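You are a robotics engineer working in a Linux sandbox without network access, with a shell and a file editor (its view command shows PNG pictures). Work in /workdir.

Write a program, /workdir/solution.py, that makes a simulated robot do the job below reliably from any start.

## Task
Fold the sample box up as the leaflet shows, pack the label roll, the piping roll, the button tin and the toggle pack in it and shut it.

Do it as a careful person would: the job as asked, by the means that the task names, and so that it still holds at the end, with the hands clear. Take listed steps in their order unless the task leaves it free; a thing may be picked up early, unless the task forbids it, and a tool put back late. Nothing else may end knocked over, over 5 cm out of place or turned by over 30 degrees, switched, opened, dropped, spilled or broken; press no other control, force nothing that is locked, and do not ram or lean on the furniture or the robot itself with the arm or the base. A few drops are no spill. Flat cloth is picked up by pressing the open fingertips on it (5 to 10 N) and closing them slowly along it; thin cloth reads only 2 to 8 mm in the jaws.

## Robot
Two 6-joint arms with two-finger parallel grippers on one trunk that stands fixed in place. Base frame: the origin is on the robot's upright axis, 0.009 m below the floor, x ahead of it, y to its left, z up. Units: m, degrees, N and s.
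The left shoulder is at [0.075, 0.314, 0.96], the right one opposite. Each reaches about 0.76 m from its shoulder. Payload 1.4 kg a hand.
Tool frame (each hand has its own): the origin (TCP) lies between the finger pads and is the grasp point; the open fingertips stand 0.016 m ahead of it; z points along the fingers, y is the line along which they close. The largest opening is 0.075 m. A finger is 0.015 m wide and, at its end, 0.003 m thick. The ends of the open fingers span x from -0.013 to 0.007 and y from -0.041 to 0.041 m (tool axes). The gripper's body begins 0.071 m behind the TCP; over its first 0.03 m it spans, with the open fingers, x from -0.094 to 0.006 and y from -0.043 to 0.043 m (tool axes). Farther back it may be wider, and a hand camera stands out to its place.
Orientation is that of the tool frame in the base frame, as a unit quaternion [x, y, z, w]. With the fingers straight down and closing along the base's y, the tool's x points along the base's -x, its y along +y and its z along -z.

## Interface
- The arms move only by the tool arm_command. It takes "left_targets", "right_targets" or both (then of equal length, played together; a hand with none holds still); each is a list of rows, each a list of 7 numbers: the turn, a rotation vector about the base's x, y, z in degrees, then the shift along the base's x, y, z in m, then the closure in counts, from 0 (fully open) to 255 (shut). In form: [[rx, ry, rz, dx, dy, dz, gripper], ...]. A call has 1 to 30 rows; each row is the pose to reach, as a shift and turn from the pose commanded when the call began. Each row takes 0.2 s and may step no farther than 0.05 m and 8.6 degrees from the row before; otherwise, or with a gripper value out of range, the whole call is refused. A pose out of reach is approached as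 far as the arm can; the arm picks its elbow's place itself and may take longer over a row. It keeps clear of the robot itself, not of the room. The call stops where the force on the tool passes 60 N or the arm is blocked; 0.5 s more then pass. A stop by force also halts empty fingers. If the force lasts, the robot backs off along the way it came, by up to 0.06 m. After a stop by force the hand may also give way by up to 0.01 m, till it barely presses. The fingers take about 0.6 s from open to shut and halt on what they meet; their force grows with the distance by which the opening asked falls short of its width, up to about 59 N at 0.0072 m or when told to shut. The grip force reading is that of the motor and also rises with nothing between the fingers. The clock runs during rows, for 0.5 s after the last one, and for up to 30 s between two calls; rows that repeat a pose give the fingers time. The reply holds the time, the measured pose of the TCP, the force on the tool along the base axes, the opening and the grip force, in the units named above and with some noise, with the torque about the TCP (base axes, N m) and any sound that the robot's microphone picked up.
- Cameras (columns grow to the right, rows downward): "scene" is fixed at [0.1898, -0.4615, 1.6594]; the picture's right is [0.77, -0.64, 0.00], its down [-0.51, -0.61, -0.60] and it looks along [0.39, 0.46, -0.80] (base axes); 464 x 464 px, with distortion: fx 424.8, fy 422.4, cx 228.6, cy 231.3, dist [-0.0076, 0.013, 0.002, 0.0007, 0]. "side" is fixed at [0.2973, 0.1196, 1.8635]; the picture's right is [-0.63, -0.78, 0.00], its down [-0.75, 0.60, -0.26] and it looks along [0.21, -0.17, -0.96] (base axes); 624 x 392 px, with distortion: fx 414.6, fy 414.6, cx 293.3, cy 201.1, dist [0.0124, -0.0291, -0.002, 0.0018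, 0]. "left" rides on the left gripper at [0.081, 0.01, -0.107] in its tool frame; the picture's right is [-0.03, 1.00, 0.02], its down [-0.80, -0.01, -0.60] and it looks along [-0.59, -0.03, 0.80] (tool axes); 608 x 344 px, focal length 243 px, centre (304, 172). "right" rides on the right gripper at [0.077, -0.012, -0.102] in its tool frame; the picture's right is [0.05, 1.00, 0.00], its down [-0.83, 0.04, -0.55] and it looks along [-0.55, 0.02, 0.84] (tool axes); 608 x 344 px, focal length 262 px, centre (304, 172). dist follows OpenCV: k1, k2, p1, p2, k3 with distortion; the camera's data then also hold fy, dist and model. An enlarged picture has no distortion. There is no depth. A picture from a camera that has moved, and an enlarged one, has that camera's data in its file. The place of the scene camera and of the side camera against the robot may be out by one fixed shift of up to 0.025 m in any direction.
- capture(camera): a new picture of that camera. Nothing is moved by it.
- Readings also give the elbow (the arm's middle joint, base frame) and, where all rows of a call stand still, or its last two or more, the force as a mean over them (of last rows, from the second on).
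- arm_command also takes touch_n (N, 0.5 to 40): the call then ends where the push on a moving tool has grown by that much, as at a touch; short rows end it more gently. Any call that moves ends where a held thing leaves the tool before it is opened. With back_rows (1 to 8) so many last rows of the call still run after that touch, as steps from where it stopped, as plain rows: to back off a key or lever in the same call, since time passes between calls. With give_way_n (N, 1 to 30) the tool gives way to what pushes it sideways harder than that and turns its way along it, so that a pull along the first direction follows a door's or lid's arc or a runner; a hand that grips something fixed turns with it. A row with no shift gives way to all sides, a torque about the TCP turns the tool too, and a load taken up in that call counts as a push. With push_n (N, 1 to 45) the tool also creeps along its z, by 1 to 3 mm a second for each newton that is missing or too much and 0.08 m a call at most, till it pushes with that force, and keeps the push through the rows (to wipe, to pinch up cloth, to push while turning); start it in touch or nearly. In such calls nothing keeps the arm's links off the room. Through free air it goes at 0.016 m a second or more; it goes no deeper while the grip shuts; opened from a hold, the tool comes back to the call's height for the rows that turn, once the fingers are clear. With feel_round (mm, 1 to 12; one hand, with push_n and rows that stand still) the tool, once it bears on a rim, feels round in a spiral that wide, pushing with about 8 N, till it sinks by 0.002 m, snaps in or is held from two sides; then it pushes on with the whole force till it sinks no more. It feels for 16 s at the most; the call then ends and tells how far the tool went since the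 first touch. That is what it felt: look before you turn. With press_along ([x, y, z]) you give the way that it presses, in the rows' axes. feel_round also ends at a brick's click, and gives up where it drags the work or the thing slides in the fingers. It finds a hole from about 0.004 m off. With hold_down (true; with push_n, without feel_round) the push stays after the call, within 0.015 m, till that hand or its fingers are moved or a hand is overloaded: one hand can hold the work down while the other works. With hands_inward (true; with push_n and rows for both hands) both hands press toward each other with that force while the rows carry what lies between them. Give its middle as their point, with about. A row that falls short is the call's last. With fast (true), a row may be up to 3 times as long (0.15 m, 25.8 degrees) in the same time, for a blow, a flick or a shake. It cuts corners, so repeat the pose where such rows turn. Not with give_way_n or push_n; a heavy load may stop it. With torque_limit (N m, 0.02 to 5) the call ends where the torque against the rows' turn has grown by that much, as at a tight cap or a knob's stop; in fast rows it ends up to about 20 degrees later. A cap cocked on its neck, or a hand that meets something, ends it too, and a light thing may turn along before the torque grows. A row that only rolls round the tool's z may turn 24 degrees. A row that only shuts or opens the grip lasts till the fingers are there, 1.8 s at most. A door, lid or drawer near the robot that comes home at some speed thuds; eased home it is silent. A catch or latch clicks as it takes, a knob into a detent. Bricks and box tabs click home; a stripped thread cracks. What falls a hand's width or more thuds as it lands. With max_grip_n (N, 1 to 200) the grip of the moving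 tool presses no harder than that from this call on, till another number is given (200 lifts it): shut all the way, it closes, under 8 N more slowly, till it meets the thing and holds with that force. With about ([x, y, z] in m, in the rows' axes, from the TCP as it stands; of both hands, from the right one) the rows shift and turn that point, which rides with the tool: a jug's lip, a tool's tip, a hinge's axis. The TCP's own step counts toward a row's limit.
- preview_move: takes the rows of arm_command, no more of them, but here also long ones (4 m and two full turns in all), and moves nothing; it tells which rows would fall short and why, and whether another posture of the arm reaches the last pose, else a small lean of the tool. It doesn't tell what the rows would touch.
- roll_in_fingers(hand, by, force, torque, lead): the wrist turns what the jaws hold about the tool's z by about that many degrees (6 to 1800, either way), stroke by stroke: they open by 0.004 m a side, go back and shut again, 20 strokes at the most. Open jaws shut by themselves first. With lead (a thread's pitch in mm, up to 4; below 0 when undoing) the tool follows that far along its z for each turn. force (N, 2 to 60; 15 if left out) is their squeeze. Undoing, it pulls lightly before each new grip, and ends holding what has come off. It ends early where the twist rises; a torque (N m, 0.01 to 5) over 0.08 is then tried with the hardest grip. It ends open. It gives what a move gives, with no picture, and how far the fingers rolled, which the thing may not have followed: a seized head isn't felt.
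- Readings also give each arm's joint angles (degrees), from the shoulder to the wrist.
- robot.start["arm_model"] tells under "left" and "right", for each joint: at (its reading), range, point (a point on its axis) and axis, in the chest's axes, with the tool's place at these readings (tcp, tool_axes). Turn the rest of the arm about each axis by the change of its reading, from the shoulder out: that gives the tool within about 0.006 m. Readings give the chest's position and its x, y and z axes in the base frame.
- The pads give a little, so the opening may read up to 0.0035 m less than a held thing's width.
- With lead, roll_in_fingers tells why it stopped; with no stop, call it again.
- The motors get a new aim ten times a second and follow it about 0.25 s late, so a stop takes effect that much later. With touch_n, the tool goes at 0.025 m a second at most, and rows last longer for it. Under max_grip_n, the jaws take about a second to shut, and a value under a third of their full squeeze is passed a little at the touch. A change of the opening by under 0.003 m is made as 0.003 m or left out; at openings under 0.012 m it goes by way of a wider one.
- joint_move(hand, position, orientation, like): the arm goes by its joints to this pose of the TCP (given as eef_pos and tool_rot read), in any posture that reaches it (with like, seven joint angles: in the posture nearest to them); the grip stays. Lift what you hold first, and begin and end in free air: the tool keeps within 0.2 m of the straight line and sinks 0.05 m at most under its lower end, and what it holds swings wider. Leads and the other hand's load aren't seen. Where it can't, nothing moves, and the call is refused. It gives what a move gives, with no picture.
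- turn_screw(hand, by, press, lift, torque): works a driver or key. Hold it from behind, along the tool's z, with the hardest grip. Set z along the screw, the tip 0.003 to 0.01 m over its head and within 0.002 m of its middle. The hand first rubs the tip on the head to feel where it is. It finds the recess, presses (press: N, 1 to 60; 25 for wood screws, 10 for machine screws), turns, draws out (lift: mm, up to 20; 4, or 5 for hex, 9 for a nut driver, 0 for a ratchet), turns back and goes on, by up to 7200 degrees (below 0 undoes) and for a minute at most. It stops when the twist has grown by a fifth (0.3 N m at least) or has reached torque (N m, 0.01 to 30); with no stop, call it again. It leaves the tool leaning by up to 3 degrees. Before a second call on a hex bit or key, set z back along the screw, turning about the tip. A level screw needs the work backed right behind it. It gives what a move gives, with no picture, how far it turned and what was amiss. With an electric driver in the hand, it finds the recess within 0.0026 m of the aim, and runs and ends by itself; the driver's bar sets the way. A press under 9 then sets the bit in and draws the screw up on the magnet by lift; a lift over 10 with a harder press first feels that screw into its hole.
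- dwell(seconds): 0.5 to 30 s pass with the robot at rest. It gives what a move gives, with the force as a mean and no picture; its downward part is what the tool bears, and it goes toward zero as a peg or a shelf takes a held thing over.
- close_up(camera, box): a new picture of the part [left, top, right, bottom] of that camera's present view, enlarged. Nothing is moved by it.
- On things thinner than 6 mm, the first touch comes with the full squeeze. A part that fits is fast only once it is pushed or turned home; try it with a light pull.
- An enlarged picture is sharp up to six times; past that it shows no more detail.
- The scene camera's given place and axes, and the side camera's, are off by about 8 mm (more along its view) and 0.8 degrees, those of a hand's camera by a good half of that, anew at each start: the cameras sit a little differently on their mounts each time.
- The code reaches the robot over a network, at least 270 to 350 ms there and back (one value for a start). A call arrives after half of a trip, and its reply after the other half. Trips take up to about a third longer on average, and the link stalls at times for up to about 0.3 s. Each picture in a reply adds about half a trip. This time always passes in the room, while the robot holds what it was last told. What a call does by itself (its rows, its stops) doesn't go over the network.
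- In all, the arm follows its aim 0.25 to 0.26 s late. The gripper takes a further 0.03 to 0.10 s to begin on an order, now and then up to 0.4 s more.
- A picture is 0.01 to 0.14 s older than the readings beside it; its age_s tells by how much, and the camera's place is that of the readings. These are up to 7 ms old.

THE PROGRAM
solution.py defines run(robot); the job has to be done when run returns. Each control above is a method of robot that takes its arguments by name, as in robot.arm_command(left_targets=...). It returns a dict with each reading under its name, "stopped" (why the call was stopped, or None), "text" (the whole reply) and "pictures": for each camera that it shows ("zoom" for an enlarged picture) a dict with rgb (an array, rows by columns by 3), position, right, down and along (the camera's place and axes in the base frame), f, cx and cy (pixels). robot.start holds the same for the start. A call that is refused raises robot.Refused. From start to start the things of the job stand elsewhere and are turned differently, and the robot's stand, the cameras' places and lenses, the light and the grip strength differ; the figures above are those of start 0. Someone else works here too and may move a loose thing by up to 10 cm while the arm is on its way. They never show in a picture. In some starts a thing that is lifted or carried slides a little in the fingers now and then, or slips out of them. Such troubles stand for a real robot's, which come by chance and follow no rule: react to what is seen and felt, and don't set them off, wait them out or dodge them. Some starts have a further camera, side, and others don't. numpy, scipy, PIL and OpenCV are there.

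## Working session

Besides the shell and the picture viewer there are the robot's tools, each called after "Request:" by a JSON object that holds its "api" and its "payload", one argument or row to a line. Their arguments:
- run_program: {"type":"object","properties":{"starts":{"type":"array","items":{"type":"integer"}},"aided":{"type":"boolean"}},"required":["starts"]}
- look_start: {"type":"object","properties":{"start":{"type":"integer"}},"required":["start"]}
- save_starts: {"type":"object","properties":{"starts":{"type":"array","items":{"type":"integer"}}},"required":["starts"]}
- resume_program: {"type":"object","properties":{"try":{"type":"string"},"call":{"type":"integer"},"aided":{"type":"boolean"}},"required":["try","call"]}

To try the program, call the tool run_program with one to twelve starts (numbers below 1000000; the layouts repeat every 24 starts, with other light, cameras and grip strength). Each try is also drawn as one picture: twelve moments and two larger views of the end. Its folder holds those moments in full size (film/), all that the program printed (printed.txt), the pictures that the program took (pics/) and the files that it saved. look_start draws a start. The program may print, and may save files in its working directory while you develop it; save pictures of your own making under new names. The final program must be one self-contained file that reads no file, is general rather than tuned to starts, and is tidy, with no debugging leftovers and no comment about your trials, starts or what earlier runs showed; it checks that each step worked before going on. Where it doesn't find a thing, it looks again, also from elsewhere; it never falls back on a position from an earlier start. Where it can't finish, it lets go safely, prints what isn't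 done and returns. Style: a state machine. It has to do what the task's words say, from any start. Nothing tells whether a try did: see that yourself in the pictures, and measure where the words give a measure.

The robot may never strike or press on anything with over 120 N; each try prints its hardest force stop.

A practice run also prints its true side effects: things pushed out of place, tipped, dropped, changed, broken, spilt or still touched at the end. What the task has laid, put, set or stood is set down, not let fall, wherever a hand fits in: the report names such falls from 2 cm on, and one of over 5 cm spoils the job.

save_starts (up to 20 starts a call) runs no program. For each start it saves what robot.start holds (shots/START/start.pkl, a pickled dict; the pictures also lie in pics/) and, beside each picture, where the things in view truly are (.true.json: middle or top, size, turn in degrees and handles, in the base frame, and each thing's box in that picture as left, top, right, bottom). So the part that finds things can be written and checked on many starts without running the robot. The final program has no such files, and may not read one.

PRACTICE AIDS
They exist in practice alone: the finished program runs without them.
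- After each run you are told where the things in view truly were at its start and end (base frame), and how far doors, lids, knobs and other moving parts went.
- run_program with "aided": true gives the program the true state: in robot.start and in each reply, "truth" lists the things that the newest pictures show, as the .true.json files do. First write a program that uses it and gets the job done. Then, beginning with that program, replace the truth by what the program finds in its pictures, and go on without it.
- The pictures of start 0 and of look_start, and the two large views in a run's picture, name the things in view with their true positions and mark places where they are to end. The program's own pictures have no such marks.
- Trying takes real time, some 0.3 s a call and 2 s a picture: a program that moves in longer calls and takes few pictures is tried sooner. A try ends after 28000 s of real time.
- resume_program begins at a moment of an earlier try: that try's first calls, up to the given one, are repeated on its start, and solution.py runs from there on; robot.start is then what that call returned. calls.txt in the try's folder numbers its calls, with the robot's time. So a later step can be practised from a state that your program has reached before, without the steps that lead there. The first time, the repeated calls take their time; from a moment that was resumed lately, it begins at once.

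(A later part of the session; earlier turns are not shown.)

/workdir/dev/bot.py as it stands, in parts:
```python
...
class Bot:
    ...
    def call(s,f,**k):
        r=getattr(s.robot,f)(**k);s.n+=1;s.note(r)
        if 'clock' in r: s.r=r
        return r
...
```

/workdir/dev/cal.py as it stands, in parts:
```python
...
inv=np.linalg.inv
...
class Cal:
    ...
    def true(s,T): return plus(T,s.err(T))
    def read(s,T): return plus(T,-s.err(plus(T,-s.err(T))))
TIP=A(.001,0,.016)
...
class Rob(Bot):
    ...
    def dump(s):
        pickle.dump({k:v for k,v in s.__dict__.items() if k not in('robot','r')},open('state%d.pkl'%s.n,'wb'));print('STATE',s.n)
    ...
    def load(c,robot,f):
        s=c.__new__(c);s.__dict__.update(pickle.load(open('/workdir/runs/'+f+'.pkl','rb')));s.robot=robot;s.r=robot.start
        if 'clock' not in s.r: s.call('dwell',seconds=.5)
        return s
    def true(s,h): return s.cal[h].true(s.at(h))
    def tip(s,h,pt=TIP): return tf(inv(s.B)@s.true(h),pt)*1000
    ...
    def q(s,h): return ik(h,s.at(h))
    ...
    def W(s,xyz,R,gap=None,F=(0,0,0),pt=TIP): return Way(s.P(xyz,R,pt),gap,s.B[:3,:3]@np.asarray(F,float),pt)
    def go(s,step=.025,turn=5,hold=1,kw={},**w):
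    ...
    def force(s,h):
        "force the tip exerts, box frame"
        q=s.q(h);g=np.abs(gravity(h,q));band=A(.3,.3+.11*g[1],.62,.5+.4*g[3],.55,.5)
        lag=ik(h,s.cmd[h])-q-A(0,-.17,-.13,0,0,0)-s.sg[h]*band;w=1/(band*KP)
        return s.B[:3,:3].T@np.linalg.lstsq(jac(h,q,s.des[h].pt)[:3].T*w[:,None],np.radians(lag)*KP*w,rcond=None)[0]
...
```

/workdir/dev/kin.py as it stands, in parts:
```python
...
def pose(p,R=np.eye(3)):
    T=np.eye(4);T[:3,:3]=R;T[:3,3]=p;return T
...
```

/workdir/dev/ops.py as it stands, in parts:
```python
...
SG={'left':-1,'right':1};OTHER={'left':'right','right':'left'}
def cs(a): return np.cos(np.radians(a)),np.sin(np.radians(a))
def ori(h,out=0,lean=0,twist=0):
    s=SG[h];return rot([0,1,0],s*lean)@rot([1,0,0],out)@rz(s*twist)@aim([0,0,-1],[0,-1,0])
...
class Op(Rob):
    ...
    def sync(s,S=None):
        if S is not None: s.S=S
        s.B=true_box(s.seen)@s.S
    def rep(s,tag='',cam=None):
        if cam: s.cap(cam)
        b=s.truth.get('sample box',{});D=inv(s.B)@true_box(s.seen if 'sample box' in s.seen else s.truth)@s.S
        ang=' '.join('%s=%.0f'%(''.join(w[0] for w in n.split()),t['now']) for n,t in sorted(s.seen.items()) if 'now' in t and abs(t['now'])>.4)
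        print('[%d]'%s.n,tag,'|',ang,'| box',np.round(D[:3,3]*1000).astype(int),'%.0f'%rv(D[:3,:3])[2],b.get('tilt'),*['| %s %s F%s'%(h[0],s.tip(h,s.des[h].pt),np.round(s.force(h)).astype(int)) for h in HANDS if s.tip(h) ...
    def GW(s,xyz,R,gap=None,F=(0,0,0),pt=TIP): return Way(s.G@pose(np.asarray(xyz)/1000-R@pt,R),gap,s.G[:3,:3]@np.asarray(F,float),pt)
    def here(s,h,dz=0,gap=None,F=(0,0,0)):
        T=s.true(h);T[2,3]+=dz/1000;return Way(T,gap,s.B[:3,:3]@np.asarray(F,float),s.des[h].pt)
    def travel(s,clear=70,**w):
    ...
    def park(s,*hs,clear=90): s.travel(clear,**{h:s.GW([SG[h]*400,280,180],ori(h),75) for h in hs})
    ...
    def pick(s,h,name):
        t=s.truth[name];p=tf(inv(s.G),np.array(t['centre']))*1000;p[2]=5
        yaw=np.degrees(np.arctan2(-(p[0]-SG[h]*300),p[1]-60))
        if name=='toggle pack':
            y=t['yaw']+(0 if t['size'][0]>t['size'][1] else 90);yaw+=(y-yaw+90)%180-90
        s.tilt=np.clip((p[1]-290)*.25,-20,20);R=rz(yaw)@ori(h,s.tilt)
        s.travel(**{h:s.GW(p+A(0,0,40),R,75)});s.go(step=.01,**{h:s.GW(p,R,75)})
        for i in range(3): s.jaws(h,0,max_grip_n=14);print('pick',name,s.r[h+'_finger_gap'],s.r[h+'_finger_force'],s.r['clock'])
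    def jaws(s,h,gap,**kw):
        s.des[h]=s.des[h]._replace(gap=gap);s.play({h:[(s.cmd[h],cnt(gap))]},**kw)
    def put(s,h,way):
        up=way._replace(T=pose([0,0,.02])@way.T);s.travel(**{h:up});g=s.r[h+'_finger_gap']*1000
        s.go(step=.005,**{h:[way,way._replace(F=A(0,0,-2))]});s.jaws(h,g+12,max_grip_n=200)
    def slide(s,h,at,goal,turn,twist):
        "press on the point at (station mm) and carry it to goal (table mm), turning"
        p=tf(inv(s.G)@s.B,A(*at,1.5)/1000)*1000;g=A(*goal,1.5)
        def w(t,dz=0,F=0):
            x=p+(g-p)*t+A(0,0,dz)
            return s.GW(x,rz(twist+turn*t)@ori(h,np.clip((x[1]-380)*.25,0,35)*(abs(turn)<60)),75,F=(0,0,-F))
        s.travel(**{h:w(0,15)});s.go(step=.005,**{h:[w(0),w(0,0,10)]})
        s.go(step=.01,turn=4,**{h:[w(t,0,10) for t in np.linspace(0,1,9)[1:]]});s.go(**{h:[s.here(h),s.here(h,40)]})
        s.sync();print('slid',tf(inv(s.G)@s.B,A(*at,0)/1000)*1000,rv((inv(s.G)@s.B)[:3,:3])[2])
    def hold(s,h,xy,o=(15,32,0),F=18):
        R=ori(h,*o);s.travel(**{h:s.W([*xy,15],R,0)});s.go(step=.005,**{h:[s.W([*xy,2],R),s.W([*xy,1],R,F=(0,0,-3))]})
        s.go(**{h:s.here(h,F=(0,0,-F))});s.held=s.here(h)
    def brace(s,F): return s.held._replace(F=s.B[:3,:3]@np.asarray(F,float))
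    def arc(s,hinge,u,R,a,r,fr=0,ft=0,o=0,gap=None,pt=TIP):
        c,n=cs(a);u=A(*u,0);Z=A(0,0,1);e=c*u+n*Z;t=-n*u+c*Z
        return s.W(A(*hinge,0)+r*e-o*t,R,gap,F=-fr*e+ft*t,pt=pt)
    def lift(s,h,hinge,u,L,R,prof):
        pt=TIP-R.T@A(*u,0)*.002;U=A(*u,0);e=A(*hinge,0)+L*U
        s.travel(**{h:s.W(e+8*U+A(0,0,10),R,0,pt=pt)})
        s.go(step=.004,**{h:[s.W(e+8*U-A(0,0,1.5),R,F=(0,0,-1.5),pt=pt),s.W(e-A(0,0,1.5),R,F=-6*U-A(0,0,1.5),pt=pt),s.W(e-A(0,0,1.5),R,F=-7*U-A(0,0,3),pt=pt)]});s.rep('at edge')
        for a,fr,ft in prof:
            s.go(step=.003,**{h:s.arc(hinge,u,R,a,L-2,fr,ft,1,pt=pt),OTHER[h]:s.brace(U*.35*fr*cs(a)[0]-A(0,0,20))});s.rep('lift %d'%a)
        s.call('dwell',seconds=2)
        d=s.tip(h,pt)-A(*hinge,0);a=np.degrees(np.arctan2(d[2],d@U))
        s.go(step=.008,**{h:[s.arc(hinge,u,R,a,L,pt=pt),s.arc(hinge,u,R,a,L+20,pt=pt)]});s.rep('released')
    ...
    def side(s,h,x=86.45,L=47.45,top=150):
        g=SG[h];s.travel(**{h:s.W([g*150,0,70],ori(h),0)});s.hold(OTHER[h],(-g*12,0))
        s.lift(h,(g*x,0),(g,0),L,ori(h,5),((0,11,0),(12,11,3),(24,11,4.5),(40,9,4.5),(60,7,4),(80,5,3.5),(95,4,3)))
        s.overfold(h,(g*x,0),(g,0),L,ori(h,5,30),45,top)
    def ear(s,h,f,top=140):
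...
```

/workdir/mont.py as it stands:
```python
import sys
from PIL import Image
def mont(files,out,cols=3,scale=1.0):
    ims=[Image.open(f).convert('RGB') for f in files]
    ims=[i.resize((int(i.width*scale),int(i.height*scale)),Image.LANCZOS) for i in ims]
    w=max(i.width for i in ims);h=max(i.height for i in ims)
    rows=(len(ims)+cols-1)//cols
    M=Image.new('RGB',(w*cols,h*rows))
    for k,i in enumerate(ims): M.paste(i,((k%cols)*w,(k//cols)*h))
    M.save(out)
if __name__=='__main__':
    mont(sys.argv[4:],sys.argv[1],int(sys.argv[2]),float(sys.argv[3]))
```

```bash
cd /workdir && cat $(./last)/log.txt | grep -v look | cut -c1-190
```

```text
shift left [-0.3 -3.7  3.9]
shift right [ 2.9 -1.3 -6.2]
STATE 23
pick label roll 0.016 9.9 74.4
pick label roll 0.016 10.4 75.5
pick label roll 0.016 10.0 76.6
STATE 31
pick piping roll 0.0156 10.3 93.3
pick piping roll 0.0156 10.1 94.4
pick piping roll 0.0156 9.7 95.5
STATE 39
pick button tin 0.0521 15.9 114.1
pick button tin 0.0521 16.3 115.1
pick button tin 0.0521 16.2 116.2
STATE 47
pick toggle pack 0.038 10.9 131.8
pick toggle pack 0.038 10.5 132.8
pick toggle pack 0.038 10.5 133.9
STATE 55
slid [ 59. 395.   0.] 13.551268670568122
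STATE 60
  # 61 None ['left hand out of reach, approached as far as the arm can: row 14 (row 14: the arm would meet the other arm; short by 0.037 m and 1.0 degrees)']
```

```bash
cd /workdir && python3 - <<'EOF'
import json,glob
for s in range(12):
    o={}
    for f in glob.glob(f'shots/{s}/pics/*.true.json'):
        d=json.load(open(f));d=d if isinstance(d,list) else d.get('things',d)
        for t in d:
            if t['name'] in('label roll','piping roll','button tin','toggle pack'): o[t['name']]=t
    if s==0: print(o['label roll'])
    print(s,[(n[:3],{k:v for k,v in t.items() if k in('size','diameter','height','radius','length')}) for n,t in sorted(o.items())])
EOF
cat > solution.py <<'EOF'
import sys;sys.path.insert(0,'/workdir/dev')
from ops import *
def run(robot):
    sys.stdout=open('log.txt','w',1)
    b=Op.load(robot,'019_start2/state23');h='left'
    for i,name in enumerate(('label roll','piping roll')):
        p=tf(inv(b.G),np.array(b.truth[name]['centre']))*1000;p[2]=5;R=ori(h,10)
        b.travel(**{h:b.GW(p+A(0,0,40),R,75)});b.go(step=.01,**{h:b.GW(p,R,75)});b.cap(h,'a%d'%i)
        for g in(60,54,50,46,42,38,34,28,22):
            b.jaws(h,g);print(g,b.r['left_finger_gap'],b.r['left_finger_force'],{k:b.truth[name].get(k) for k in('centre','tilt','axis')})
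        b.cap(h,'b%d'%i);b.jaws(h,75)
EOF
```

```text
{'name': 'label roll', 'centre': [0.498, -0.111, 0.759], 'corners': [[0.524, -0.115, 0.758], [0.518, -0.094, 0.758], [0.471, -0.107, 0.758], [0.477, -0.128, 0.758]], 'top_z': 0.768, 'box': [0, 196, 30, 219]}
0 [('but', {'size': [0.047, 0.047, 0.022]}), ('lab', {}), ('pip', {}), ('tog', {'size': [0.06, 0.04, 0.022]})]
1 [('but', {'size': [0.052, 0.052, 0.02]}), ('lab', {}), ('pip', {}), ('tog', {'size': [0.058, 0.039, 0.02]})]
2 [('but', {'size': [0.054, 0.054, 0.019]}), ('lab', {}), ('pip', {}), ('tog', {'size': [0.058, 0.039, 0.019]})]
3 [('but', {'size': [0.053, 0.053, 0.021]}), ('lab', {}), ('pip', {}), ('tog', {'size': [0.066, 0.045, 0.021]})]
4 [('but', {'size': [0.053, 0.053, 0.019]}), ('lab', {}), ('pip', {}), ('tog', {'size': [0.062, 0.042, 0.02]})]
5 [('but', {'size': [0.052, 0.052, 0.02]}), ('lab', {}), ('pip', {}), ('tog', {'size': [0.06, 0.041, 0.019]})]
6 [('but', {'size': [0.046, 0.046, 0.019]}), ('lab', {}), ('pip', {}), ('tog', {'size': [0.057, 0.039, 0.019]})]
7 [('but', {'size': [0.049, 0.049, 0.019]}), ('lab', {}), ('pip', {}), ('tog', {'size': [0.059, 0.04, 0.019]})]
8 [('but', {'size': [0.052, 0.052, 0.02]}), ('lab', {}), ('pip', {}), ('tog', {'size': [0.063, 0.043, 0.019]})]
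9 [('but', {'size': [0.046, 0.046, 0.019]}), ('lab', {}), ('pip', {}), ('tog', {'size': [0.062, 0.042, 0.022]})]
10 [('but', {'size': [0.053, 0.053, 0.02]}), ('lab', {}), ('pip', {}), ('tog', {'size': [0.058, 0.04, 0.02]})]
11 [('but', {'size': [0.052, 0.052, 0.02]}), ('lab', {}), ('pip', {}), ('tog', {'size': [0.062, 0.042, 0.019]})]
```

Request:
{"api": "resume_program", "payload": {
  "try": "019_start2",
  "call": 23,
  "aided": true
}}

```text
start 2: the program ran to its end; ended at 107 s after 28 calls; force stops 0; side effects: the hand isn't clear of trim piping; picture: runs/020_start2/film.png
truly, at the start (base frame, m): sample box middle [0.395, -0.072, 0.741], turned -75.0 degrees; label roll middle [0.477, 0.178, 0.75]; sample box inside top [0.397, -0.071, 0.742], turned -75.0 degrees; piping roll middle [0.305, 0.258, 0.75]; button tin middle [0.242, -0.261, 0.749], turned 76.0 degrees; toggle pack middle [0.202, -0.356, 0.749], turned -4.0 degrees; sample box right front ear middle [0.33, -0.203, 0.741], turned to -0.0 degrees (shut 90.0, open 0.0); sample box right side middle [0.424, -0.178, 0.741], turned to 0.0 degrees (shut 90.0, open 0.0); sample box wall top middle [0.277, -0.103, 0.741], turned to -0.0 degrees (shut 90.0, open 0.0); sample box inner wall middle [0.252, -0.11, 0.741], turned to 0.0 degrees (shut 90.0, open 0.0); sample box front wall middle [0.303, -0.096, 0.741], turned to -0.0 degrees (shut 90.0, open 0.0); sample box left front ear middle [0.273, 0.01, 0.741], turned to -0.0 degrees (shut 90.0, open 0.0); sample box left side middle [0.367, 0.035, 0.741], turned to 0.0 degrees (shut 90.0, open 0.0); sample box right back ear middle [0.515, -0.153, 0.741], turned to 0.0 degrees (shut 90.0, open 0.0); sample box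 left back ear middle [0.459, 0.059, 0.741], turned to 0.0 degrees (shut 90.0, open 0.0); sample box back wall middle [0.487, -0.047, 0.741], turned to -0.0 degrees (shut 90.0, open 0.0)
truly, at the end (base frame, m): sample box middle [0.395, -0.072, 0.741], turned -75.0 degrees; label roll middle [0.477, 0.174, 0.75]; sample box inside top [0.397, -0.071, 0.742], turned -75.0 degrees; piping roll middle [0.304, 0.254, 0.75]; button tin middle [0.242, -0.261, 0.749], turned 76.0 degrees; toggle pack middle [0.202, -0.356, 0.749], turned -4.0 degrees; sample box left side middle [0.367, 0.035, 0.741], turned to 0.0 degrees (shut 90.0, open 0.0); sample box left front ear middle [0.273, 0.01, 0.741], turned to -0.0 degrees (shut 90.0, open 0.0); sample box left back ear middle [0.459, 0.059, 0.741], turned to 0.0 degrees (shut 90.0, open 0.0); sample box right front ear middle [0.33, -0.203, 0.741], turned to -0.0 degrees (shut 90.0, open 0.0); sample box left lid wing middle [0.552, 0.073, 0.741], turned to 0.0 degrees (shut 90.0, open 0.0); sample box right side middle [0.424, -0.178, 0.741], turned to 0.0 degrees (shut 90.0, open 0.0); leaflet middle [0.595, -0.503, 0.872], turned -102.0 degrees; sample box inner wall middle [0.252, -0.11, 0.741], turned to 0.0 degrees (shut 90.0, open 0.0); sample box front wall middle [0.303, -0.096, 0.741], turned to -0.0 degrees (shut 90.0, open 0.0); sample box back wall middle [0.487, -0.047, 0.741], turned to -0.0 degrees (shut 90.0, open 0.0)
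truly, parts that move: sample box right front ear turns from 90 (shut) to 0 (open) degrees: -0 at the start, -0 to -0 on the way, -0 at the end; sample box right side turns from 90 (shut) to 0 (open) degrees: 0 at the start, 0 to 0 on the way, 0 at the end; sample box wall top turns from 90 (shut) to 0 (open) degrees: -0 at the start, -0 to -0 on the way, -0 at the end; sample box inner wall turns from 90 (shut) to 0 (open) degrees: 0 at the start, 0 to 0 on the way, 0 at the end; sample box front wall turns from 90 (shut) to 0 (open) degrees: -0 at the start, -0 to -0 on the way, -0 at the end; sample box left front ear turns from 90 (shut) to 0 (open) degrees: -0 at the start, -0 to -0 on the way, -0 at the end; sample box left side turns from 90 (shut) to 0 (open) degrees: 0 at the start, 0 to 0 on the way, 0 at the end; sample box right back ear turns from 90 (shut) to 0 (open) degrees: 0 at the start, 0 to 0 on the way, 0 at the end
```

```bash
cd /workdir && cat $(./last)/log.txt | grep -v look | cut -c1-190; cd $(./last); python3 /workdir/mont.py /workdir/v/a.png 2 .8 a0.png b0.png a1.png b1.png
```

```text
60 0.06 0.0 {'centre': [0.477, 0.178, 0.75], 'tilt': None, 'axis': None}
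54 0.054 0.0 {'centre': [0.477, 0.176, 0.75], 'tilt': None, 'axis': None}
50 0.0502 0.2 {'centre': [0.477, 0.175, 0.75], 'tilt': None, 'axis': None}
46 0.046 0.3 {'centre': [0.477, 0.174, 0.75], 'tilt': None, 'axis': None}
42 0.0403 0.4 {'centre': [0.477, 0.174, 0.75], 'tilt': None, 'axis': None}
38 0.0384 0.2 {'centre': [0.477, 0.174, 0.75], 'tilt': None, 'axis': None}
34 0.0315 0.8 {'centre': [0.477, 0.174, 0.75], 'tilt': None, 'axis': None}
28 0.0281 0.5 {'centre': [0.477, 0.174, 0.75], 'tilt': None, 'axis': None}
  # 35 stopped in row 1 (left hand): the held thing left the tool; the commanded pose is now the  []
22 0.0205 4.3 {'centre': [0.477, 0.174, 0.75], 'tilt': None, 'axis': None}
60 0.0597 0.0 {'centre': [0.305, 0.258, 0.75], 'tilt': None, 'axis': None}
54 0.054 0.1 {'centre': [0.305, 0.257, 0.75], 'tilt': None, 'axis': None}
50 0.0498 0.1 {'centre': [0.305, 0.255, 0.75], 'tilt': None, 'axis': None}
46 0.0441 0.5 {'centre': [0.305, 0.255, 0.75], 'tilt': None, 'axis': None}
42 0.0422 0.1 {'centre': [0.305, 0.254, 0.75], 'tilt': None, 'axis': None}
38 0.0361 0.2 {'centre': [0.305, 0.254, 0.75], 'tilt': None, 'axis': None}
34 0.0342 0.2 {'centre': [0.304, 0.254, 0.75], 'tilt': None, 'axis': None}
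28 0.0277 1.0 {'centre': [0.304, 0.254, 0.75], 'tilt': None, 'axis': None}
  # 49 stopped in row 1 (left hand): the held thing left the tool; the commanded pose is now the  []
22 0.0201 4.6 {'centre': [0.304, 0.254, 0.75], 'tilt': None, 'axis': None}
```

View /workdir/v/a.png

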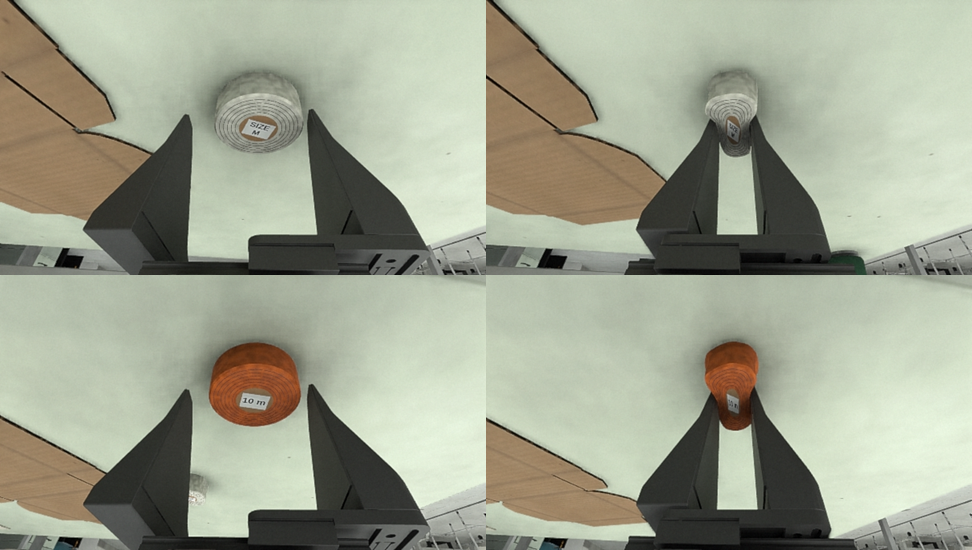

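```bash
cd /workdir
python3 - <<'EOF'
s=open('dev/ops.py').read()
s=s.replace("s.jaws(h,g+12,max_grip_n=200)","s.jaws(h,g+12 if g>30 else 66,max_grip_n=200)")
s=s.replace("for i in range(3): s.jaws","if 1: s.jaws")
a=s.index("    def slide");e=s.index("    def hold")
s=s[:a]+'''    def slide(s,h,at,goal,turn,twist,N=6):
        "press on the point at (station mm) and carry it to goal (table mm), turning"
        p=tf(inv(s.G)@s.B,A(*at,1.5)/1000)*1000;g=A(*goal,1.5);d=(g-p)/max(np.linalg.norm(g-p),15,abs(turn)*.6)
        def w(t,dz=0,F=0,mu=0):
            x=p+(g-p)*t+A(0,0,dz)
            return s.GW(x,rz(twist+turn*t)@ori(h,np.clip((x[1]-380)*.25,0,35)*(abs(turn)<60)),75,F=A(0,0,-F)+mu*F*d)
        def st(t): s.rep(t);print('    tips',[s.tip(h,TIP+A(0,k*.039,0)) for k in(-1,1)],ik(h,s.cmd[h])-s.q(h))
        s.travel(**{h:w(0,15)});st('above');s.go(step=.005,**{h:[w(0),w(0,0,N)]});st('down')
        for k in(0,.5):
            s.go(step=.01,turn=4,**{h:[w(k+t,0,N,.5) for t in np.linspace(0,.5,5)]});st('moved')
        s.go(**{h:[s.here(h),s.here(h,40)]})
        s.sync();print('slid',tf(inv(s.G)@s.B,A(*at,0)/1000)*1000,rv((inv(s.G)@s.B)[:3,:3])[2])
'''+s[e:]
s=s.replace("g=SG[h];s.travel(**{h:s.W([g*150,0,70],ori(h),0)});","g=SG[h];s.travel(**{k:s.W([SG[k]*150,0,70],ori(k,5,10),0) for k in HANDS});")
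open('dev/ops.py','w').write(s)
EOF
cat > solution.py <<'EOF'
import sys;sys.path.insert(0,'/workdir/dev')
from ops import *
def run(robot):
    sys.stdout=open('log.txt','w',1)
    b=Op.load(robot,'019_start2/state55')
    b.park('left');b.slide('right',(0,0),(0,400),-15,30);b.dump()
    b.side('left');b.dump();b.side('right');b.dump()
    b.ear('right',-1);b.ear('right',1);b.dump()
EOF
```

```text
(no output)
```

Request:
{"api": "resume_program", "payload": {
  "try": "019_start2",
  "call": 55,
  "aided": true
}}

```text
start 2: the program ran to its end; ended at 305 s after 54 calls; force stops 0; side effects: trim box is still touched; trim piping was dropped, not set down; picture: runs/021_start2/film.png
truly, at the start (base frame, m): sample box middle [0.395, -0.072, 0.741], turned -75.0 degrees; label roll middle [0.477, 0.178, 0.75]; sample box inside top [0.397, -0.071, 0.742], turned -75.0 degrees; piping roll middle [0.305, 0.258, 0.75]; button tin middle [0.242, -0.261, 0.749], turned 76.0 degrees; toggle pack middle [0.202, -0.356, 0.749], turned -4.0 degrees; sample box right front ear middle [0.33, -0.203, 0.741], turned to -0.0 degrees (shut 90.0, open 0.0); sample box right side middle [0.424, -0.178, 0.741], turned to 0.0 degrees (shut 90.0, open 0.0); sample box wall top middle [0.277, -0.103, 0.741], turned to -0.0 degrees (shut 90.0, open 0.0); sample box inner wall middle [0.252, -0.11, 0.741], turned to 0.0 degrees (shut 90.0, open 0.0); sample box front wall middle [0.303, -0.096, 0.741], turned to -0.0 degrees (shut 90.0, open 0.0); sample box left front ear middle [0.273, 0.01, 0.741], turned to -0.0 degrees (shut 90.0, open 0.0); sample box left side middle [0.367, 0.035, 0.741], turned to 0.0 degrees (shut 90.0, open 0.0); sample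 box right back ear middle [0.515, -0.153, 0.741], turned to 0.0 degrees (shut 90.0, open 0.0); sample box left back ear middle [0.459, 0.059, 0.741], turned to 0.0 degrees (shut 90.0, open 0.0); sample box back wall middle [0.487, -0.047, 0.741], turned to -0.0 degrees (shut 90.0, open 0.0)
truly, at the end (base frame, m): sample box middle [0.399, -0.002, 0.741], turned -84.0 degrees; label roll middle [0.481, 0.376, 0.75]; sample box inside top [0.401, -0.002, 0.742], turned -84.0 degrees; piping roll middle [0.4, 0.375, 0.75]; button tin middle [0.381, -0.34, 0.749], turned 63.0 degrees; toggle pack middle [0.34, -0.417, 0.749], turned 0.0 degrees; sample box right back ear middle [0.479, -0.078, 0.776], turned to 82.0 degrees (shut 90.0, open 0.0); sample box left side middle [0.388, 0.106, 0.747], turned to 14.1 degrees (shut 90.0, open 0.0); sample box front wall middle [0.304, -0.012, 0.741], turned to -0.0 degrees (shut 90.0, open 0.0); sample box back wall middle [0.494, 0.007, 0.741], turned to 0.0 degrees (shut 90.0, open 0.0); sample box right side middle [0.409, -0.105, 0.758], turned to 47.2 degrees (shut 90.0, open 0.0); sample box wall top middle [0.278, -0.015, 0.741], turned to 0.0 degrees (shut 90.0, open 0.0); sample box right lid wing middle [0.596, -0.083, 0.741], turned to 0.0 degrees (shut 90.0, open 0.0); sample box left back ear middle [0.482, 0.116, 0.747], turned to 0.0 degrees (shut 90.0, open 0.0); sample box left front ear middle [0.291, 0.097, 0.747], turned to -0.0 degrees (shut 90.0, open 0.0); sample box lid middle [0.583, 0.016, 0.741], turned to -0.0 degrees (shut 90.0, open 0.0)
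truly, parts that move: sample box right front ear turns from 90 (shut) to 0 (open) degrees: -0 at the start, -0 to 22.1 on the way, 10.3 at the end; sample box right side turns from 90 (shut) to 0 (open) degrees: 0 at the start, 0 to 86.9 on the way, 47.2 at the end; sample box wall top turns from 90 (shut) to 0 (open) degrees: -0 at the start, -0 to -0 on the way, 0 at the end; sample box inner wall turns from 90 (shut) to 0 (open) degrees: 0 at the start, 0 to 0 on the way, -0 at the end; sample box front wall turns from 90 (shut) to 0 (open) degrees: -0 at the start, -0 to -0 on the way, -0 at the end; sample box left front ear turns from 90 (shut) to 0 (open) degrees: -0 at the start, -0 to -0 on the way, -0 at the end; sample box left side turns from 90 (shut) to 0 (open) degrees: 0 at the start, 0 to 29.3 on the way, 14.1 at the end; sample box right back ear turns from 90 (shut) to 0 (open) degrees: 0 at the start, 0 to 140.1 on the way, 82 at the end
```

```bash
cd /workdir && cat $(./last)/log.txt | grep -v look | cut -c1-190
```

```text
[57] above |  | box [0 0 0] 0 0 | l [-484.8   11.2  181.9] F[ 0  0 -1] | r [-3.6 -4.1 13.2] F[0 0 0]
    tips [array([34. ,  6.2, 13.1]), array([-41.2, -14.4,  13.3])] [-0.3  0.6  0.8 -1.  -0.4  0.2]
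[58] down |  | box [0 0 0] 0 0 | l [-484.8   11.2  181.9] F[ 0  0 -1] | r [-0.4 -0.4  2. ] F[ 0  0 -6]
    tips [array([37.2,  9.8,  2.1]), array([-38. , -10.6,   1.9])] [-0.4  3.   1.2 -1.5  0.5 -0.5]
[59] moved |  | box [-27   8   0] -5 0 | l [-484.8   11.2  181.9] F[ 0  0 -1] | r [-32.6   6.7   2.5] F[-3  2 -8]
    tips [array([ 6. , 12.4,  2.3]), array([-71.2,   0.9,   2.8])] [ 1.1  2.8 -0.3 -4.4 -0.8  2.2]
[60] moved |  | box [-60  21   0] -9 0 | l [-484.8   11.2  181.9] F[ 0  0 -1] | r [-67.4  18.4   3. ] F[-3  2 -8]
    tips [array([-28.4,  19. ,   2.9]), array([-106.4,   17.7,    3.1])] [ 1.   2.9 -0.1 -4.5 -0.5  2.1]
slid [  8. 400.   0.] 5.502395561039091
STATE 61
[67] at edge |  | box [0 0 0] -0 0 | l [-132.    -1.8   -2.6] F[ 6  0 -2] | r [16.5 -4.   0.1] F[  1   0 -17]
[68] lift 0 | ls=2 | box [0 0 0] -0 0 | l [-129.9   -0.9    0. ] F[11  0 -1] | r [13.8 -5.5 -0.3] F[ -2   0 -18]
[69] lift 12 | ls=8 | box [0 0 0] -0 0 | l [-129.3   -0.1    6.5] F[11  0  1] | r [14.  -5.6 -0.1] F[ -2   0 -18]
[70] lift 24 | ls=15 | box [1 0 0] -0 0 | l [-126.8   -0.4   12.7] F[11  0  1] | r [14.7 -5.2 -0. ] F[ -2   0 -18]
[71] lift 40 | ls=29 | box [1 0 0] -0 0 | l [-123.    -0.6   22.6] F[9 0 0] | r [15.  -5.5 -0.3] F[ -2   0 -19]
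[72] lift 60 | ls=14 | box [1 0 0] -0 0 | l [-75.2   4.6  39.8] F[1 0 2] | r [16.6 -4.5 -0.5] F[ -1   0 -20]
[73] lift 80 | ls=14 | box [1 0 0] -0 0 | l [-73.9   0.4  40. ] F[ 0  0 -1] | r [16.4 -5.  -0.1] F[  0   0 -20]
[74] lift 95 | ls=14 | box [1 0 0] -0 0 | l [-73.   -1.4  38.8] F[ 0  0 -1] | r [16.7 -5.6 -1.4] F[  0   0 -20]
[76] released | ls=14 | box [1 0 0] -0 0 | l [-66.7  -2.7  62.5] F[0 0 2] | r [16.7 -5.6 -1.4] F[  0   0 -20]
[78] over | ls=14 | box [1 0 0] -0 0 | l [-71.2  -8.2   2.8] F[ 0  0 -1] | r [16.6 -5.7 -1.5] F[  0   0 -20]
[80] released | ls=14 | box [1 0 0] -0 0 | l [-106.3    1.7   22.1] F[0 0 1] | r [16.6 -5.7 -1.5] F[  0   0 -20]
STATE 80
[86] at edge | ls=14 | box [ 1 -1  0] -0 0 | l [-17.7  -3.8  -4.6] F[  0   0 -17] | r [130.   -3.6  -0.3] F[-6  0 -3]
[87] lift 0 | ls=14 | box [ 1 -1  0] -0 0 | l [-15.4  -6.4  -5.7] F[  2   0 -18] | r [128.9  -3.    0.2] F[-10   0  -1]
[88] lift 12 | ls=14 rs=6 | box [-5  0  0] 0 0 | l [-20.6  -5.4  -4.2] F[  4   0 -19] | r [122.8  -1.9   7.2] F[-10   0   2]
[89] lift 24 | ls=14 rs=12 | box [-5  0  0] 0 0 | l [-20.8  -6.3  -6.2] F[  4   0 -19] | r [121.7  -1.8  11.9] F[-10   0   4]
[90] lift 40 | ls=14 rs=23 | box [-5  0  0] 0 0 | l [-21.1  -6.2  -6.4] F[  3   0 -20] | r [119.2  -2.   20.1] F[-9  0  2]
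[91] lift 60 | ls=14 rs=36 | box [-5  0  0] 0 0 | l [-21.3  -5.9  -5.4] F[  2   0 -20] | r [114.4  -2.2  29.4] F[-7  0  1]
[92] lift 80 | ls=14 rs=50 | box [-5  0  0] 0 0 | l [-22.7  -8.3  -7.7] F[  1   0 -20] | r [107.3  -2.8  36.6] F[-6  0  1]
[93] lift 95 | ls=14 rs=59 | box [-5  0  0] 0 0 | l [-21.4  -5.7  -5.6] F[  1   0 -20] | r [101.5  -3.1  40.7] F[-5  0 -2]
[95] released | ls=14 rs=31 | box [-5 -1  0] 0 0 | l [-21.3  -5.7  -5.6] F[  1   0 -20] | r [109.1  -0.7  63.3] F[0 0 0]
[97] over | ls=14 rs=78 | box [-5 -1  0] 0 0 | l [-21.4  -5.7  -5.6] F[  1   0 -20] | r [82.6 -1.5  5.5] F[-5  0 -4]
[99] released | ls=14 rs=51 | box [-5  0  0] 0 0 | l [-21.4  -5.8  -5.6] F[  1   0 -20] | r [108.7   0.2  21.2] F[0 0 1]
STATE 99
[101] ear70 | ls=14 rfe=7 rs=72 | box [-5  0  0] 0 0 | l [-21.5  -5.7  -5.6] F[  1   0 -20] | r [ 88.2 -97.6  44.3] F[-5  2 -7]
[102] ear top | ls=14 rfe=22 rs=85 | box [-6  0  0] 0 0 | l [-21.5  -5.7  -5.7] F[  1   0 -20] | r [ 76.4 -92.7  45.7] F[ 0  6 -6]
[104] ear rel | ls=14 rfe=10 rs=50 | box [-6  0  0] 0 0 | l [-21.5  -5.7  -5.6] F[  1   0 -20] | r [ 72.7 -91.6  69. ] F[-1 -1  0]
[106] ear70 | ls=14 rbe=51 rs=87 | box [-6  0  0] 0 0 | l [-21.5  -5.7  -5.6] F[  1   0 -20] | r [67.9 89.  41.7] F[-2 -1 -2]
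[107] ear top | ls=14 rbe=140 rfe=10 rs=47 | box [-6  0  0] 0 0 | l [-21.5  -5.7  -5.6] F[  1   0 -20] | r [71.7 45.8 34. ] F[ 0 -1  2]
[109] ear rel | ls=14 rbe=82 rs=47 | box [-6  0  0] 0 0 | l [-21.5  -5.7  -5.6] F[  1   0 -20] | r [67.2 96.3 70.3] F[0 0 0]
STATE 109
```

```bash
cd /workdir && python3 - <<'EOF'
s=open('dev/ops.py').read()
a=s.index("    def lift");e=s.index("    def ear")
s=s[:a]+'''    def real(s,h,pt): return s.tip(h,pt)-.25*s.force(h)
    def polar(s,h,hinge,u,pt,o=0):
        d=s.real(h,pt)-A(*hinge,0);x,z=d@A(*u,0),d[2];r=np.hypot(x,z);return (np.degrees(np.arctan2(z,x)+o/r)+60)%360-60,r
    def crank(s,h,hinge,u,R,pt,top,fr,ft,ftmax,r0,edge,name,o=0,da=11):
        U=A(*u,0);a,r=s.polar(h,hinge,u,pt,o);log=[];stall=0
        for i in range(30):
            a1=min(a+da,top+4);c,n=cs(a1);f=fr(a1);t=min(ft,.25*max(a1,0));rc=r if edge else r+np.clip(r0-r,-4,4)
            w=s.arc(hinge,u,R(a1),a1,rc,f,t,o,pt=pt);w=w._replace(T=pose(w.F*.00025)@w.T)
            s.go(step=.005,**{h:w,OTHER[h]:s.brace(U*.4*(f*c+t*n)-A(0,0,20))})
            b,r=s.polar(h,hinge,u,pt,o);F=s.force(h);c,n=cs(b)
            log.append('%.0f/%.0f r%.0f f%.0f,%.1f'%(b,s.truth[name]['now'],r,-F@(c*U+A(0,0,n)),F@(-n*U+A(0,0,c))))
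            if edge and (abs(r-r0)>7 or b-a>45): print('  slipped',log);return False
            if b-a<.6*(a1-a): stall+=ft>=ftmax;ft=min(ft+.7,ftmax)
            elif b-a>1.4*(a1-a): ft-=.5
            a=b
            if a>top or stall>=2: break
        print('  crank',' | '.join(log));return True
    def lift(s,h,hinge,u,L,R,top,name):
        pt=TIP-R.T@A(*u,0)*.002;U=A(*u,0);e=A(*hinge,0)+L*U
        s.travel(**{h:s.W(e+8*U+A(0,0,10),R,0,pt=pt)})
        s.go(step=.004,**{h:[s.W(e+8*U-A(0,0,1.5),R,F=(0,0,-1.5),pt=pt),s.W(e-A(0,0,1.5),R,F=-6*U-A(0,0,1.5),pt=pt),s.W(e-A(0,0,1.5),R,F=-7*U-A(0,0,3),pt=pt)]});s.rep('at edge')
        s.go(**{h:s.here(h,F=-11*U),OTHER[h]:s.brace(4.5*U-A(0,0,20))})
        ok=s.crank(h,hinge,u,lambda a:R,pt,top,lambda a:np.interp(a,[25,60,100],[11,8,6]),3.5,5,L,True,name)
        if ok: s.call('dwell',seconds=5)
        s.go(step=.008,**{h:[s.here(h),s.here(h,65-s.tip(h)[2])]});s.rep('released')
    def side(s,h,x=86.45,L=47.45,top=150,name=' side'):
        g=SG[h];s.travel(**{k:s.W([SG[k]*150,0,70],ori(k,5,10),0) for k in HANDS});s.hold(OTHER[h],(-g*15,0),(15,38,0))
        s.lift(h,(g*x,0),(g,0),L,ori(h,5),top,h+name)
'''+s[e:]
s=s.replace("def st(t): s.rep(t);print('    tips',[s.tip(h,TIP+A(0,k*.039,0)) for k in(-1,1)],ik(h,s.cmd[h])-s.q(h))","def st(t): pass")
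s=s.replace("if s.tip(h)[2]<230","if s.tip(h)[2]<175")
open('dev/ops.py','w').write(s)
EOF
cat > solution.py <<'EOF'
import sys;sys.path.insert(0,'/workdir/dev')
from ops import *
def run(robot):
    sys.stdout=open('log.txt','w',1)
    b=Op.load(robot,'021_start2/state61')
    b.side('left');b.dump();b.side('right');b.dump()
    b.ear('right',-1);b.ear('right',1);b.dump()
EOF
```

```text
(no output)
```

Request:
{"api": "resume_program", "payload": {
  "try": "021_start2",
  "call": 61,
  "aided": true
}}

```text
start 2: the program ran to its end; ended at 269 s after 41 calls; force stops 0; side effects: trim box is still touched; trim piping was dropped, not set down; picture: runs/022_start2/film.png
truly, at the start (base frame, m): sample box middle [0.395, -0.072, 0.741], turned -75.0 degrees; label roll middle [0.477, 0.178, 0.75]; sample box inside top [0.397, -0.071, 0.742], turned -75.0 degrees; piping roll middle [0.305, 0.258, 0.75]; button tin middle [0.242, -0.261, 0.749], turned 76.0 degrees; toggle pack middle [0.202, -0.356, 0.749], turned -4.0 degrees; sample box right front ear middle [0.33, -0.203, 0.741], turned to -0.0 degrees (shut 90.0, open 0.0); sample box right side middle [0.424, -0.178, 0.741], turned to 0.0 degrees (shut 90.0, open 0.0); sample box wall top middle [0.277, -0.103, 0.741], turned to -0.0 degrees (shut 90.0, open 0.0); sample box inner wall middle [0.252, -0.11, 0.741], turned to 0.0 degrees (shut 90.0, open 0.0); sample box front wall middle [0.303, -0.096, 0.741], turned to -0.0 degrees (shut 90.0, open 0.0); sample box left front ear middle [0.273, 0.01, 0.741], turned to -0.0 degrees (shut 90.0, open 0.0); sample box left side middle [0.367, 0.035, 0.741], turned to 0.0 degrees (shut 90.0, open 0.0); sample box right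 back ear middle [0.515, -0.153, 0.741], turned to 0.0 degrees (shut 90.0, open 0.0); sample box left back ear middle [0.459, 0.059, 0.741], turned to 0.0 degrees (shut 90.0, open 0.0); sample box back wall middle [0.487, -0.047, 0.741], turned to -0.0 degrees (shut 90.0, open 0.0)
truly, at the end (base frame, m): sample box middle [0.4, -0.007, 0.741], turned -85.0 degrees; label roll middle [0.481, 0.376, 0.75]; sample box inside top [0.402, -0.007, 0.742], turned -85.0 degrees; piping roll middle [0.4, 0.375, 0.75]; button tin middle [0.381, -0.34, 0.749], turned 63.0 degrees; toggle pack middle [0.34, -0.417, 0.749], turned 0.0 degrees; sample box left side middle [0.391, 0.102, 0.745], turned to 9.4 degrees (shut 90.0, open 0.0); sample box right back ear middle [0.505, -0.108, 0.744], turned to 0.0 degrees (shut 90.0, open 0.0); sample box front wall middle [0.306, -0.016, 0.741], turned to 0.0 degrees (shut 90.0, open 0.0); sample box back wall middle [0.495, 0.002, 0.741], turned to 0.0 degrees (shut 90.0, open 0.0); sample box wall top middle [0.279, -0.018, 0.741], turned to 0.0 degrees (shut 90.0, open 0.0); sample box left back ear middle [0.485, 0.111, 0.745], turned to 0.0 degrees (shut 90.0, open 0.0); sample box left front ear middle [0.294, 0.094, 0.745], turned to -0.0 degrees (shut 90.0, open 0.0); sample box right side middle [0.41, -0.117, 0.744], turned to 7.9 degrees (shut 90.0, open 0.0); sample box right lid wing middle [0.597, -0.089, 0.741], turned to 0.0 degrees (shut 90.0, open 0.0); sample box lid middle [0.585, 0.01, 0.741], turned to -0.0 degrees (shut 90.0, open 0.0)
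truly, parts that move: sample box right front ear turns from 90 (shut) to 0 (open) degrees: -0 at the start, -0 to -0 on the way, 0 at the end; sample box right side turns from 90 (shut) to 0 (open) degrees: 0 at the start, 0 to 22.1 on the way, 7.9 at the end; sample box wall top turns from 90 (shut) to 0 (open) degrees: -0 at the start, -0 to -0 on the way, 0 at the end; sample box inner wall turns from 90 (shut) to 0 (open) degrees: 0 at the start, 0 to 0 on the way, -0 at the end; sample box front wall turns from 90 (shut) to 0 (open) degrees: -0 at the start, -0 to -0 on the way, 0 at the end; sample box left front ear turns from 90 (shut) to 0 (open) degrees: -0 at the start, -0 to -0 on the way, -0 at the end; sample box left side turns from 90 (shut) to 0 (open) degrees: 0 at the start, 0 to 25.2 on the way, 9.4 at the end; sample box right back ear turns from 90 (shut) to 0 (open) degrees: 0 at the start, 0 to 0 on the way, 0 at the end
```

```bash
cd /workdir && cat $(./last)/log.txt | grep -v look | cut -c1-590
```

```text
[67] at edge |  | box [-1  0  0] 0 0 | l [-132.8   -2.4   -3. ] F[ 6  0 -2] | r [18.5 -2.8 -0. ] F[  0   0 -18]
  crank 7/7 r43 f10,3.2 | 14/13 r43 f11,3.2 | 14/13 r43 f10,3.8 | 17/15 r43 f11,4.1 | 20/18 r43 f10,4.9 | 22/20 r43 f10,4.9 | 24/22 r43 f10,5.0
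[77] released | ls=9 | box [3 1 0] -0 0 | l [-121.5   -2.5   64.5] F[ 0  0 -1] | r [18.9 -3.7 -0.3] F[ -5   0 -20]
STATE 77
[83] at edge | ls=9 | box [3 1 0] -0 0 | l [-19.9  -3.5  -5.5] F[ -1   0 -16] | r [131.8  -1.7  -0.2] F[-7  0 -4]
  crank 12/9 r43 f10,3.2 | 15/12 r43 f10,4.6 | 16/13 r43 f11,5.2 | 18/15 r43 f11,5.5 | 23/19 r43 f11,4.6 | 25/21 r43 f10,5.3
[92] released | ls=9 rs=8 | box [-2  0  0] -0 0 | l [-21.6  -5.3  -6. ] F[  5   0 -20] | r [124.6   0.2  64.4] F[0 0 1]
STATE 92
[94] ear70 | ls=9 rs=8 | box [-2  0  0] -0 0 | l [-21.4  -5.3  -6. ] F[  5   0 -21] | r [ 57.5 -75.8  34.6] F[0 0 1]
[95] ear top | ls=9 rs=8 | box [-2  0  0] -0 0 | l [-21.3  -5.3  -6. ] F[  5   0 -21] | r [ 67.1 -44.1  33.6] F[1 0 2]
[97] ear rel | ls=9 rs=8 | box [-1  1  0] -0 0 | l [-21.1  -5.2  -6. ] F[  6   0 -21] | r [ 69.8 -92.5  68.6] F[0 0 0]
[99] ear70 | ls=9 rs=8 | box [-1  1  0] -0 0 | l [-20.8  -5.3  -6.2] F[  5   0 -21] | r [60.6 78.2 32.9] F[ 0  0 -1]
[100] ear top | ls=9 rs=8 | box [-1  1  0] -0 0 | l [-20.7  -5.3  -6.2] F[  5   0 -21] | r [70.5 40.5 31.5] F[0 0 0]
[102] ear rel | ls=9 rs=8 | box [-1  0  0] -1 0 | l [-20.3  -5.1  -6.2] F[  5   0 -21] | r [67.8 95.4 69.4] F[0 0 3]
STATE 102
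```

```bash
cd /workdir && python3 - <<'EOF'
s=open('dev/ops.py').read()
s=s.replace("t=min(ft,.25*max(a1,0))","t=min(ft,.3*max(a1,0))")
s=s.replace("""            if b-a<.6*(a1-a): stall+=ft>=ftmax;ft=min(ft+.7,ftmax)
            elif b-a>1.4*(a1-a): ft-=.5
""","""            stall+=ft>=ftmax and b-a<2;ft=np.clip(ft+np.clip((a1-b)*.09,-2.5,1),1,ftmax)
""")
s=s.replace("np.interp(a,[25,60,100],[11,8,6]),3.5,5,L","np.interp(a,[15,25,45,70,100],[11,13,12,8,6]),3.5,8,L")
s=s.replace("abs(r-r0)>7","abs(r-r0+2)>7")
open('dev/ops.py','w').write(s)
EOF
```

```text
(no output)
```

Request:
{"api": "resume_program", "payload": {
  "try": "021_start2",
  "call": 61,
  "aided": true
}}

```text
start 2: the program ran to its end; ended at 267 s after 44 calls; force stops 0; side effects: trim box is still touched; trim piping was dropped, not set down; picture: runs/023_start2/film.png
truly, at the start (base frame, m): sample box middle [0.395, -0.072, 0.741], turned -75.0 degrees; label roll middle [0.477, 0.178, 0.75]; sample box inside top [0.397, -0.071, 0.742], turned -75.0 degrees; piping roll middle [0.305, 0.258, 0.75]; button tin middle [0.242, -0.261, 0.749], turned 76.0 degrees; toggle pack middle [0.202, -0.356, 0.749], turned -4.0 degrees; sample box right front ear middle [0.33, -0.203, 0.741], turned to -0.0 degrees (shut 90.0, open 0.0); sample box right side middle [0.424, -0.178, 0.741], turned to 0.0 degrees (shut 90.0, open 0.0); sample box wall top middle [0.277, -0.103, 0.741], turned to -0.0 degrees (shut 90.0, open 0.0); sample box inner wall middle [0.252, -0.11, 0.741], turned to 0.0 degrees (shut 90.0, open 0.0); sample box front wall middle [0.303, -0.096, 0.741], turned to -0.0 degrees (shut 90.0, open 0.0); sample box left front ear middle [0.273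, 0.01, 0.741], turned to -0.0 degrees (shut 90.0, open 0.0); sample box left side middle [0.367, 0.035, 0.741], turned to 0.0 degrees (shut 90.0, open 0.0); sample box right back ear middle [0.515, -0.153, 0.741], turned to 0.0 degrees (shut 90.0, open 0.0); sample box left back ear middle [0.459, 0.059, 0.741], turned to 0.0 degrees (shut 90.0, open 0.0); sample box back wall middle [0.487, -0.047, 0.741], turned to -0.0 degrees (shut 90.0, open 0.0)
truly, at the end (base frame, m): sample box middle [0.4, -0.007, 0.741], turned -85.0 degrees; label roll middle [0.481, 0.376, 0.75]; sample box inside top [0.402, -0.007, 0.742], turned -85.0 degrees; piping roll middle [0.4, 0.375, 0.75]; button tin middle [0.381, -0.34, 0.749], turned 63.0 degrees; toggle pack middle [0.34, -0.417, 0.749], turned 0.0 degrees; sample box right back ear middle [0.504, -0.098, 0.76], turned to 2.8 degrees (shut 90.0, open 0.0); sample box left side middle [0.39, 0.096, 0.757], turned to 44.1 degrees (shut 90.0, open 0.0); sample box front wall middle [0.305, -0.016, 0.741], turned to -0.0 degrees (shut 90.0, open 0.0); sample box back wall middle [0.495, 0.002, 0.741], turned to 0.0 degrees (shut 90.0, open 0.0); sample box right side middle [0.41, -0.108, 0.759], turned to 51.0 degrees (shut 90.0, open 0.0); sample box left back ear middle [0.484, 0.105, 0.757], turned to 0.0 degrees (shut 90.0, open 0.0); sample box left front ear middle [0.293, 0.086, 0.757], turned to 0.0 degrees (shut 90.0, open 0.0); sample box wall top middle [0.278, -0.019, 0.741], turned to 0.0 degrees (shut 90.0, open 0.0); sample box right lid wing middle [0.597, -0.088, 0.741], turned to 0.0 degrees (shut 90.0, open 0.0); sample box right front ear middle [0.321, -0.099, 0.773], turned to 50.3 degrees (shut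 90.0, open 0.0)
truly, parts that move: sample box right front ear turns from 90 (shut) to 0 (open) degrees: -0 at the start, -1.1 to 109.2 on the way, 50.3 at the end; sample box right side turns from 90 (shut) to 0 (open) degrees: 0 at the start, 0 to 95.3 on the way, 51 at the end; sample box wall top turns from 90 (shut) to 0 (open) degrees: -0 at the start, -0 to -0 on the way, 0 at the end; sample box inner wall turns from 90 (shut) to 0 (open) degrees: 0 at the start, 0 to 0 on the way, 0 at the end; sample box front wall turns from 90 (shut) to 0 (open) degrees: -0 at the start, -0 to -0 on the way, -0 at the end; sample box left front ear turns from 90 (shut) to 0 (open) degrees: -0 at the start, -0 to -0 on the way, 0 at the end; sample box left side turns from 90 (shut) to 0 (open) degrees: 0 at the start, 0 to 55.1 on the way, 44.1 at the end; sample box right back ear turns from 90 (shut) to 0 (open) degrees: 0 at the start, 0 to 11.1 on the way, 2.8 at the end
```

```bash
cd /workdir && cat $(./last)/log.txt | grep -v look | cut -c1-590
```

```text
[67] at edge |  | box [-1  0  0] -0 0 | l [-132.3   -2.1   -2.8] F[ 6  0 -2] | r [18.1 -2.8  0.2] F[  0   0 -17]
  slipped ['8/9 r46 f11,2.7', '13/12 r46 f11,3.4', '17/16 r45 f13,3.2', '20/18 r45 f13,3.8', '28/27 r45 f13,5.2', '35/34 r45 f12,5.5', '57/55 r46 f11,7.3', '126/44 r48 f-0,-0.6']
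[77] released | ls=44 | box [0 0 0] -0 0 | l [-59.5   3.8  64.2] F[0 0 0] | r [17.6 -3.8 -0.2] F[ -3   0 -19]
STATE 77
[83] at edge | ls=44 | box [0 0 0] -0 0 | l [-21.9  -5.8  -6.5] F[ -1   0 -16] | r [129.2  -0.9  -0.1] F[-6  0 -3]
  slipped ['12/9 r44 f11,3.3', '14/12 r44 f12,4.3', '15/13 r43 f13,5.1', '18/15 r43 f13,4.7', '23/20 r43 f12,6.3', '33/29 r44 f11,8.0', '48/43 r46 f11,7.5', '80/77 r49 f8,7.3', '123/46 r40 f-0,-0.1', '122/46 r12 f-1,-0.7']
[95] released | ls=44 rs=46 | box [-1  0  0] 0 0 | l [-22.2  -6.3  -8.3] F[ -1   0 -20] | r [82.7 -6.9 64.5] F[0 0 1]
STATE 95
[97] ear70 | ls=44 rfe=19 rs=95 | box [-1  0  0] 0 0 | l [-22.2  -6.4  -8.4] F[ -1   0 -20] | r [ 67.3 -98.6  43.9] F[-2  3 -7]
[98] ear top | ls=44 rfe=98 rs=88 | box [-1  0  0] 0 0 | l [-22.2  -6.4  -8.4] F[ -1   0 -20] | r [ 55.  -57.7  46.2] F[ 2  3 -7]
[100] ear rel | ls=44 rfe=50 rs=51 | box [-1  0  0] -0 0 | l [-22.1  -6.5  -8.4] F[ -1   0 -20] | r [ 72.  -91.4  69.1] F[-1 -1  0]
[102] ear70 | ls=44 rbe=11 rfe=50 rs=87 | box [-1  0  0] -0 0 | l [-22.   -6.7  -8.5] F[  0   0 -20] | r [71.5 88.9 47.6] F[-2 -1 -3]
[103] ear top | ls=44 rbe=3 rfe=50 rs=51 | box [-1  0  0] -0 0 | l [-22.   -6.7  -8.5] F[  0   0 -20] | r [71.5 41.  32.5] F[ 0  0 -1]
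[105] ear rel | ls=44 rbe=3 rfe=50 rs=51 | box [-1  0  0] -0 0 | l [-22.   -6.7  -8.5] F[  0   0 -20] | r [68.2 93.1 68.8] F[0 0 5]
STATE 105
```

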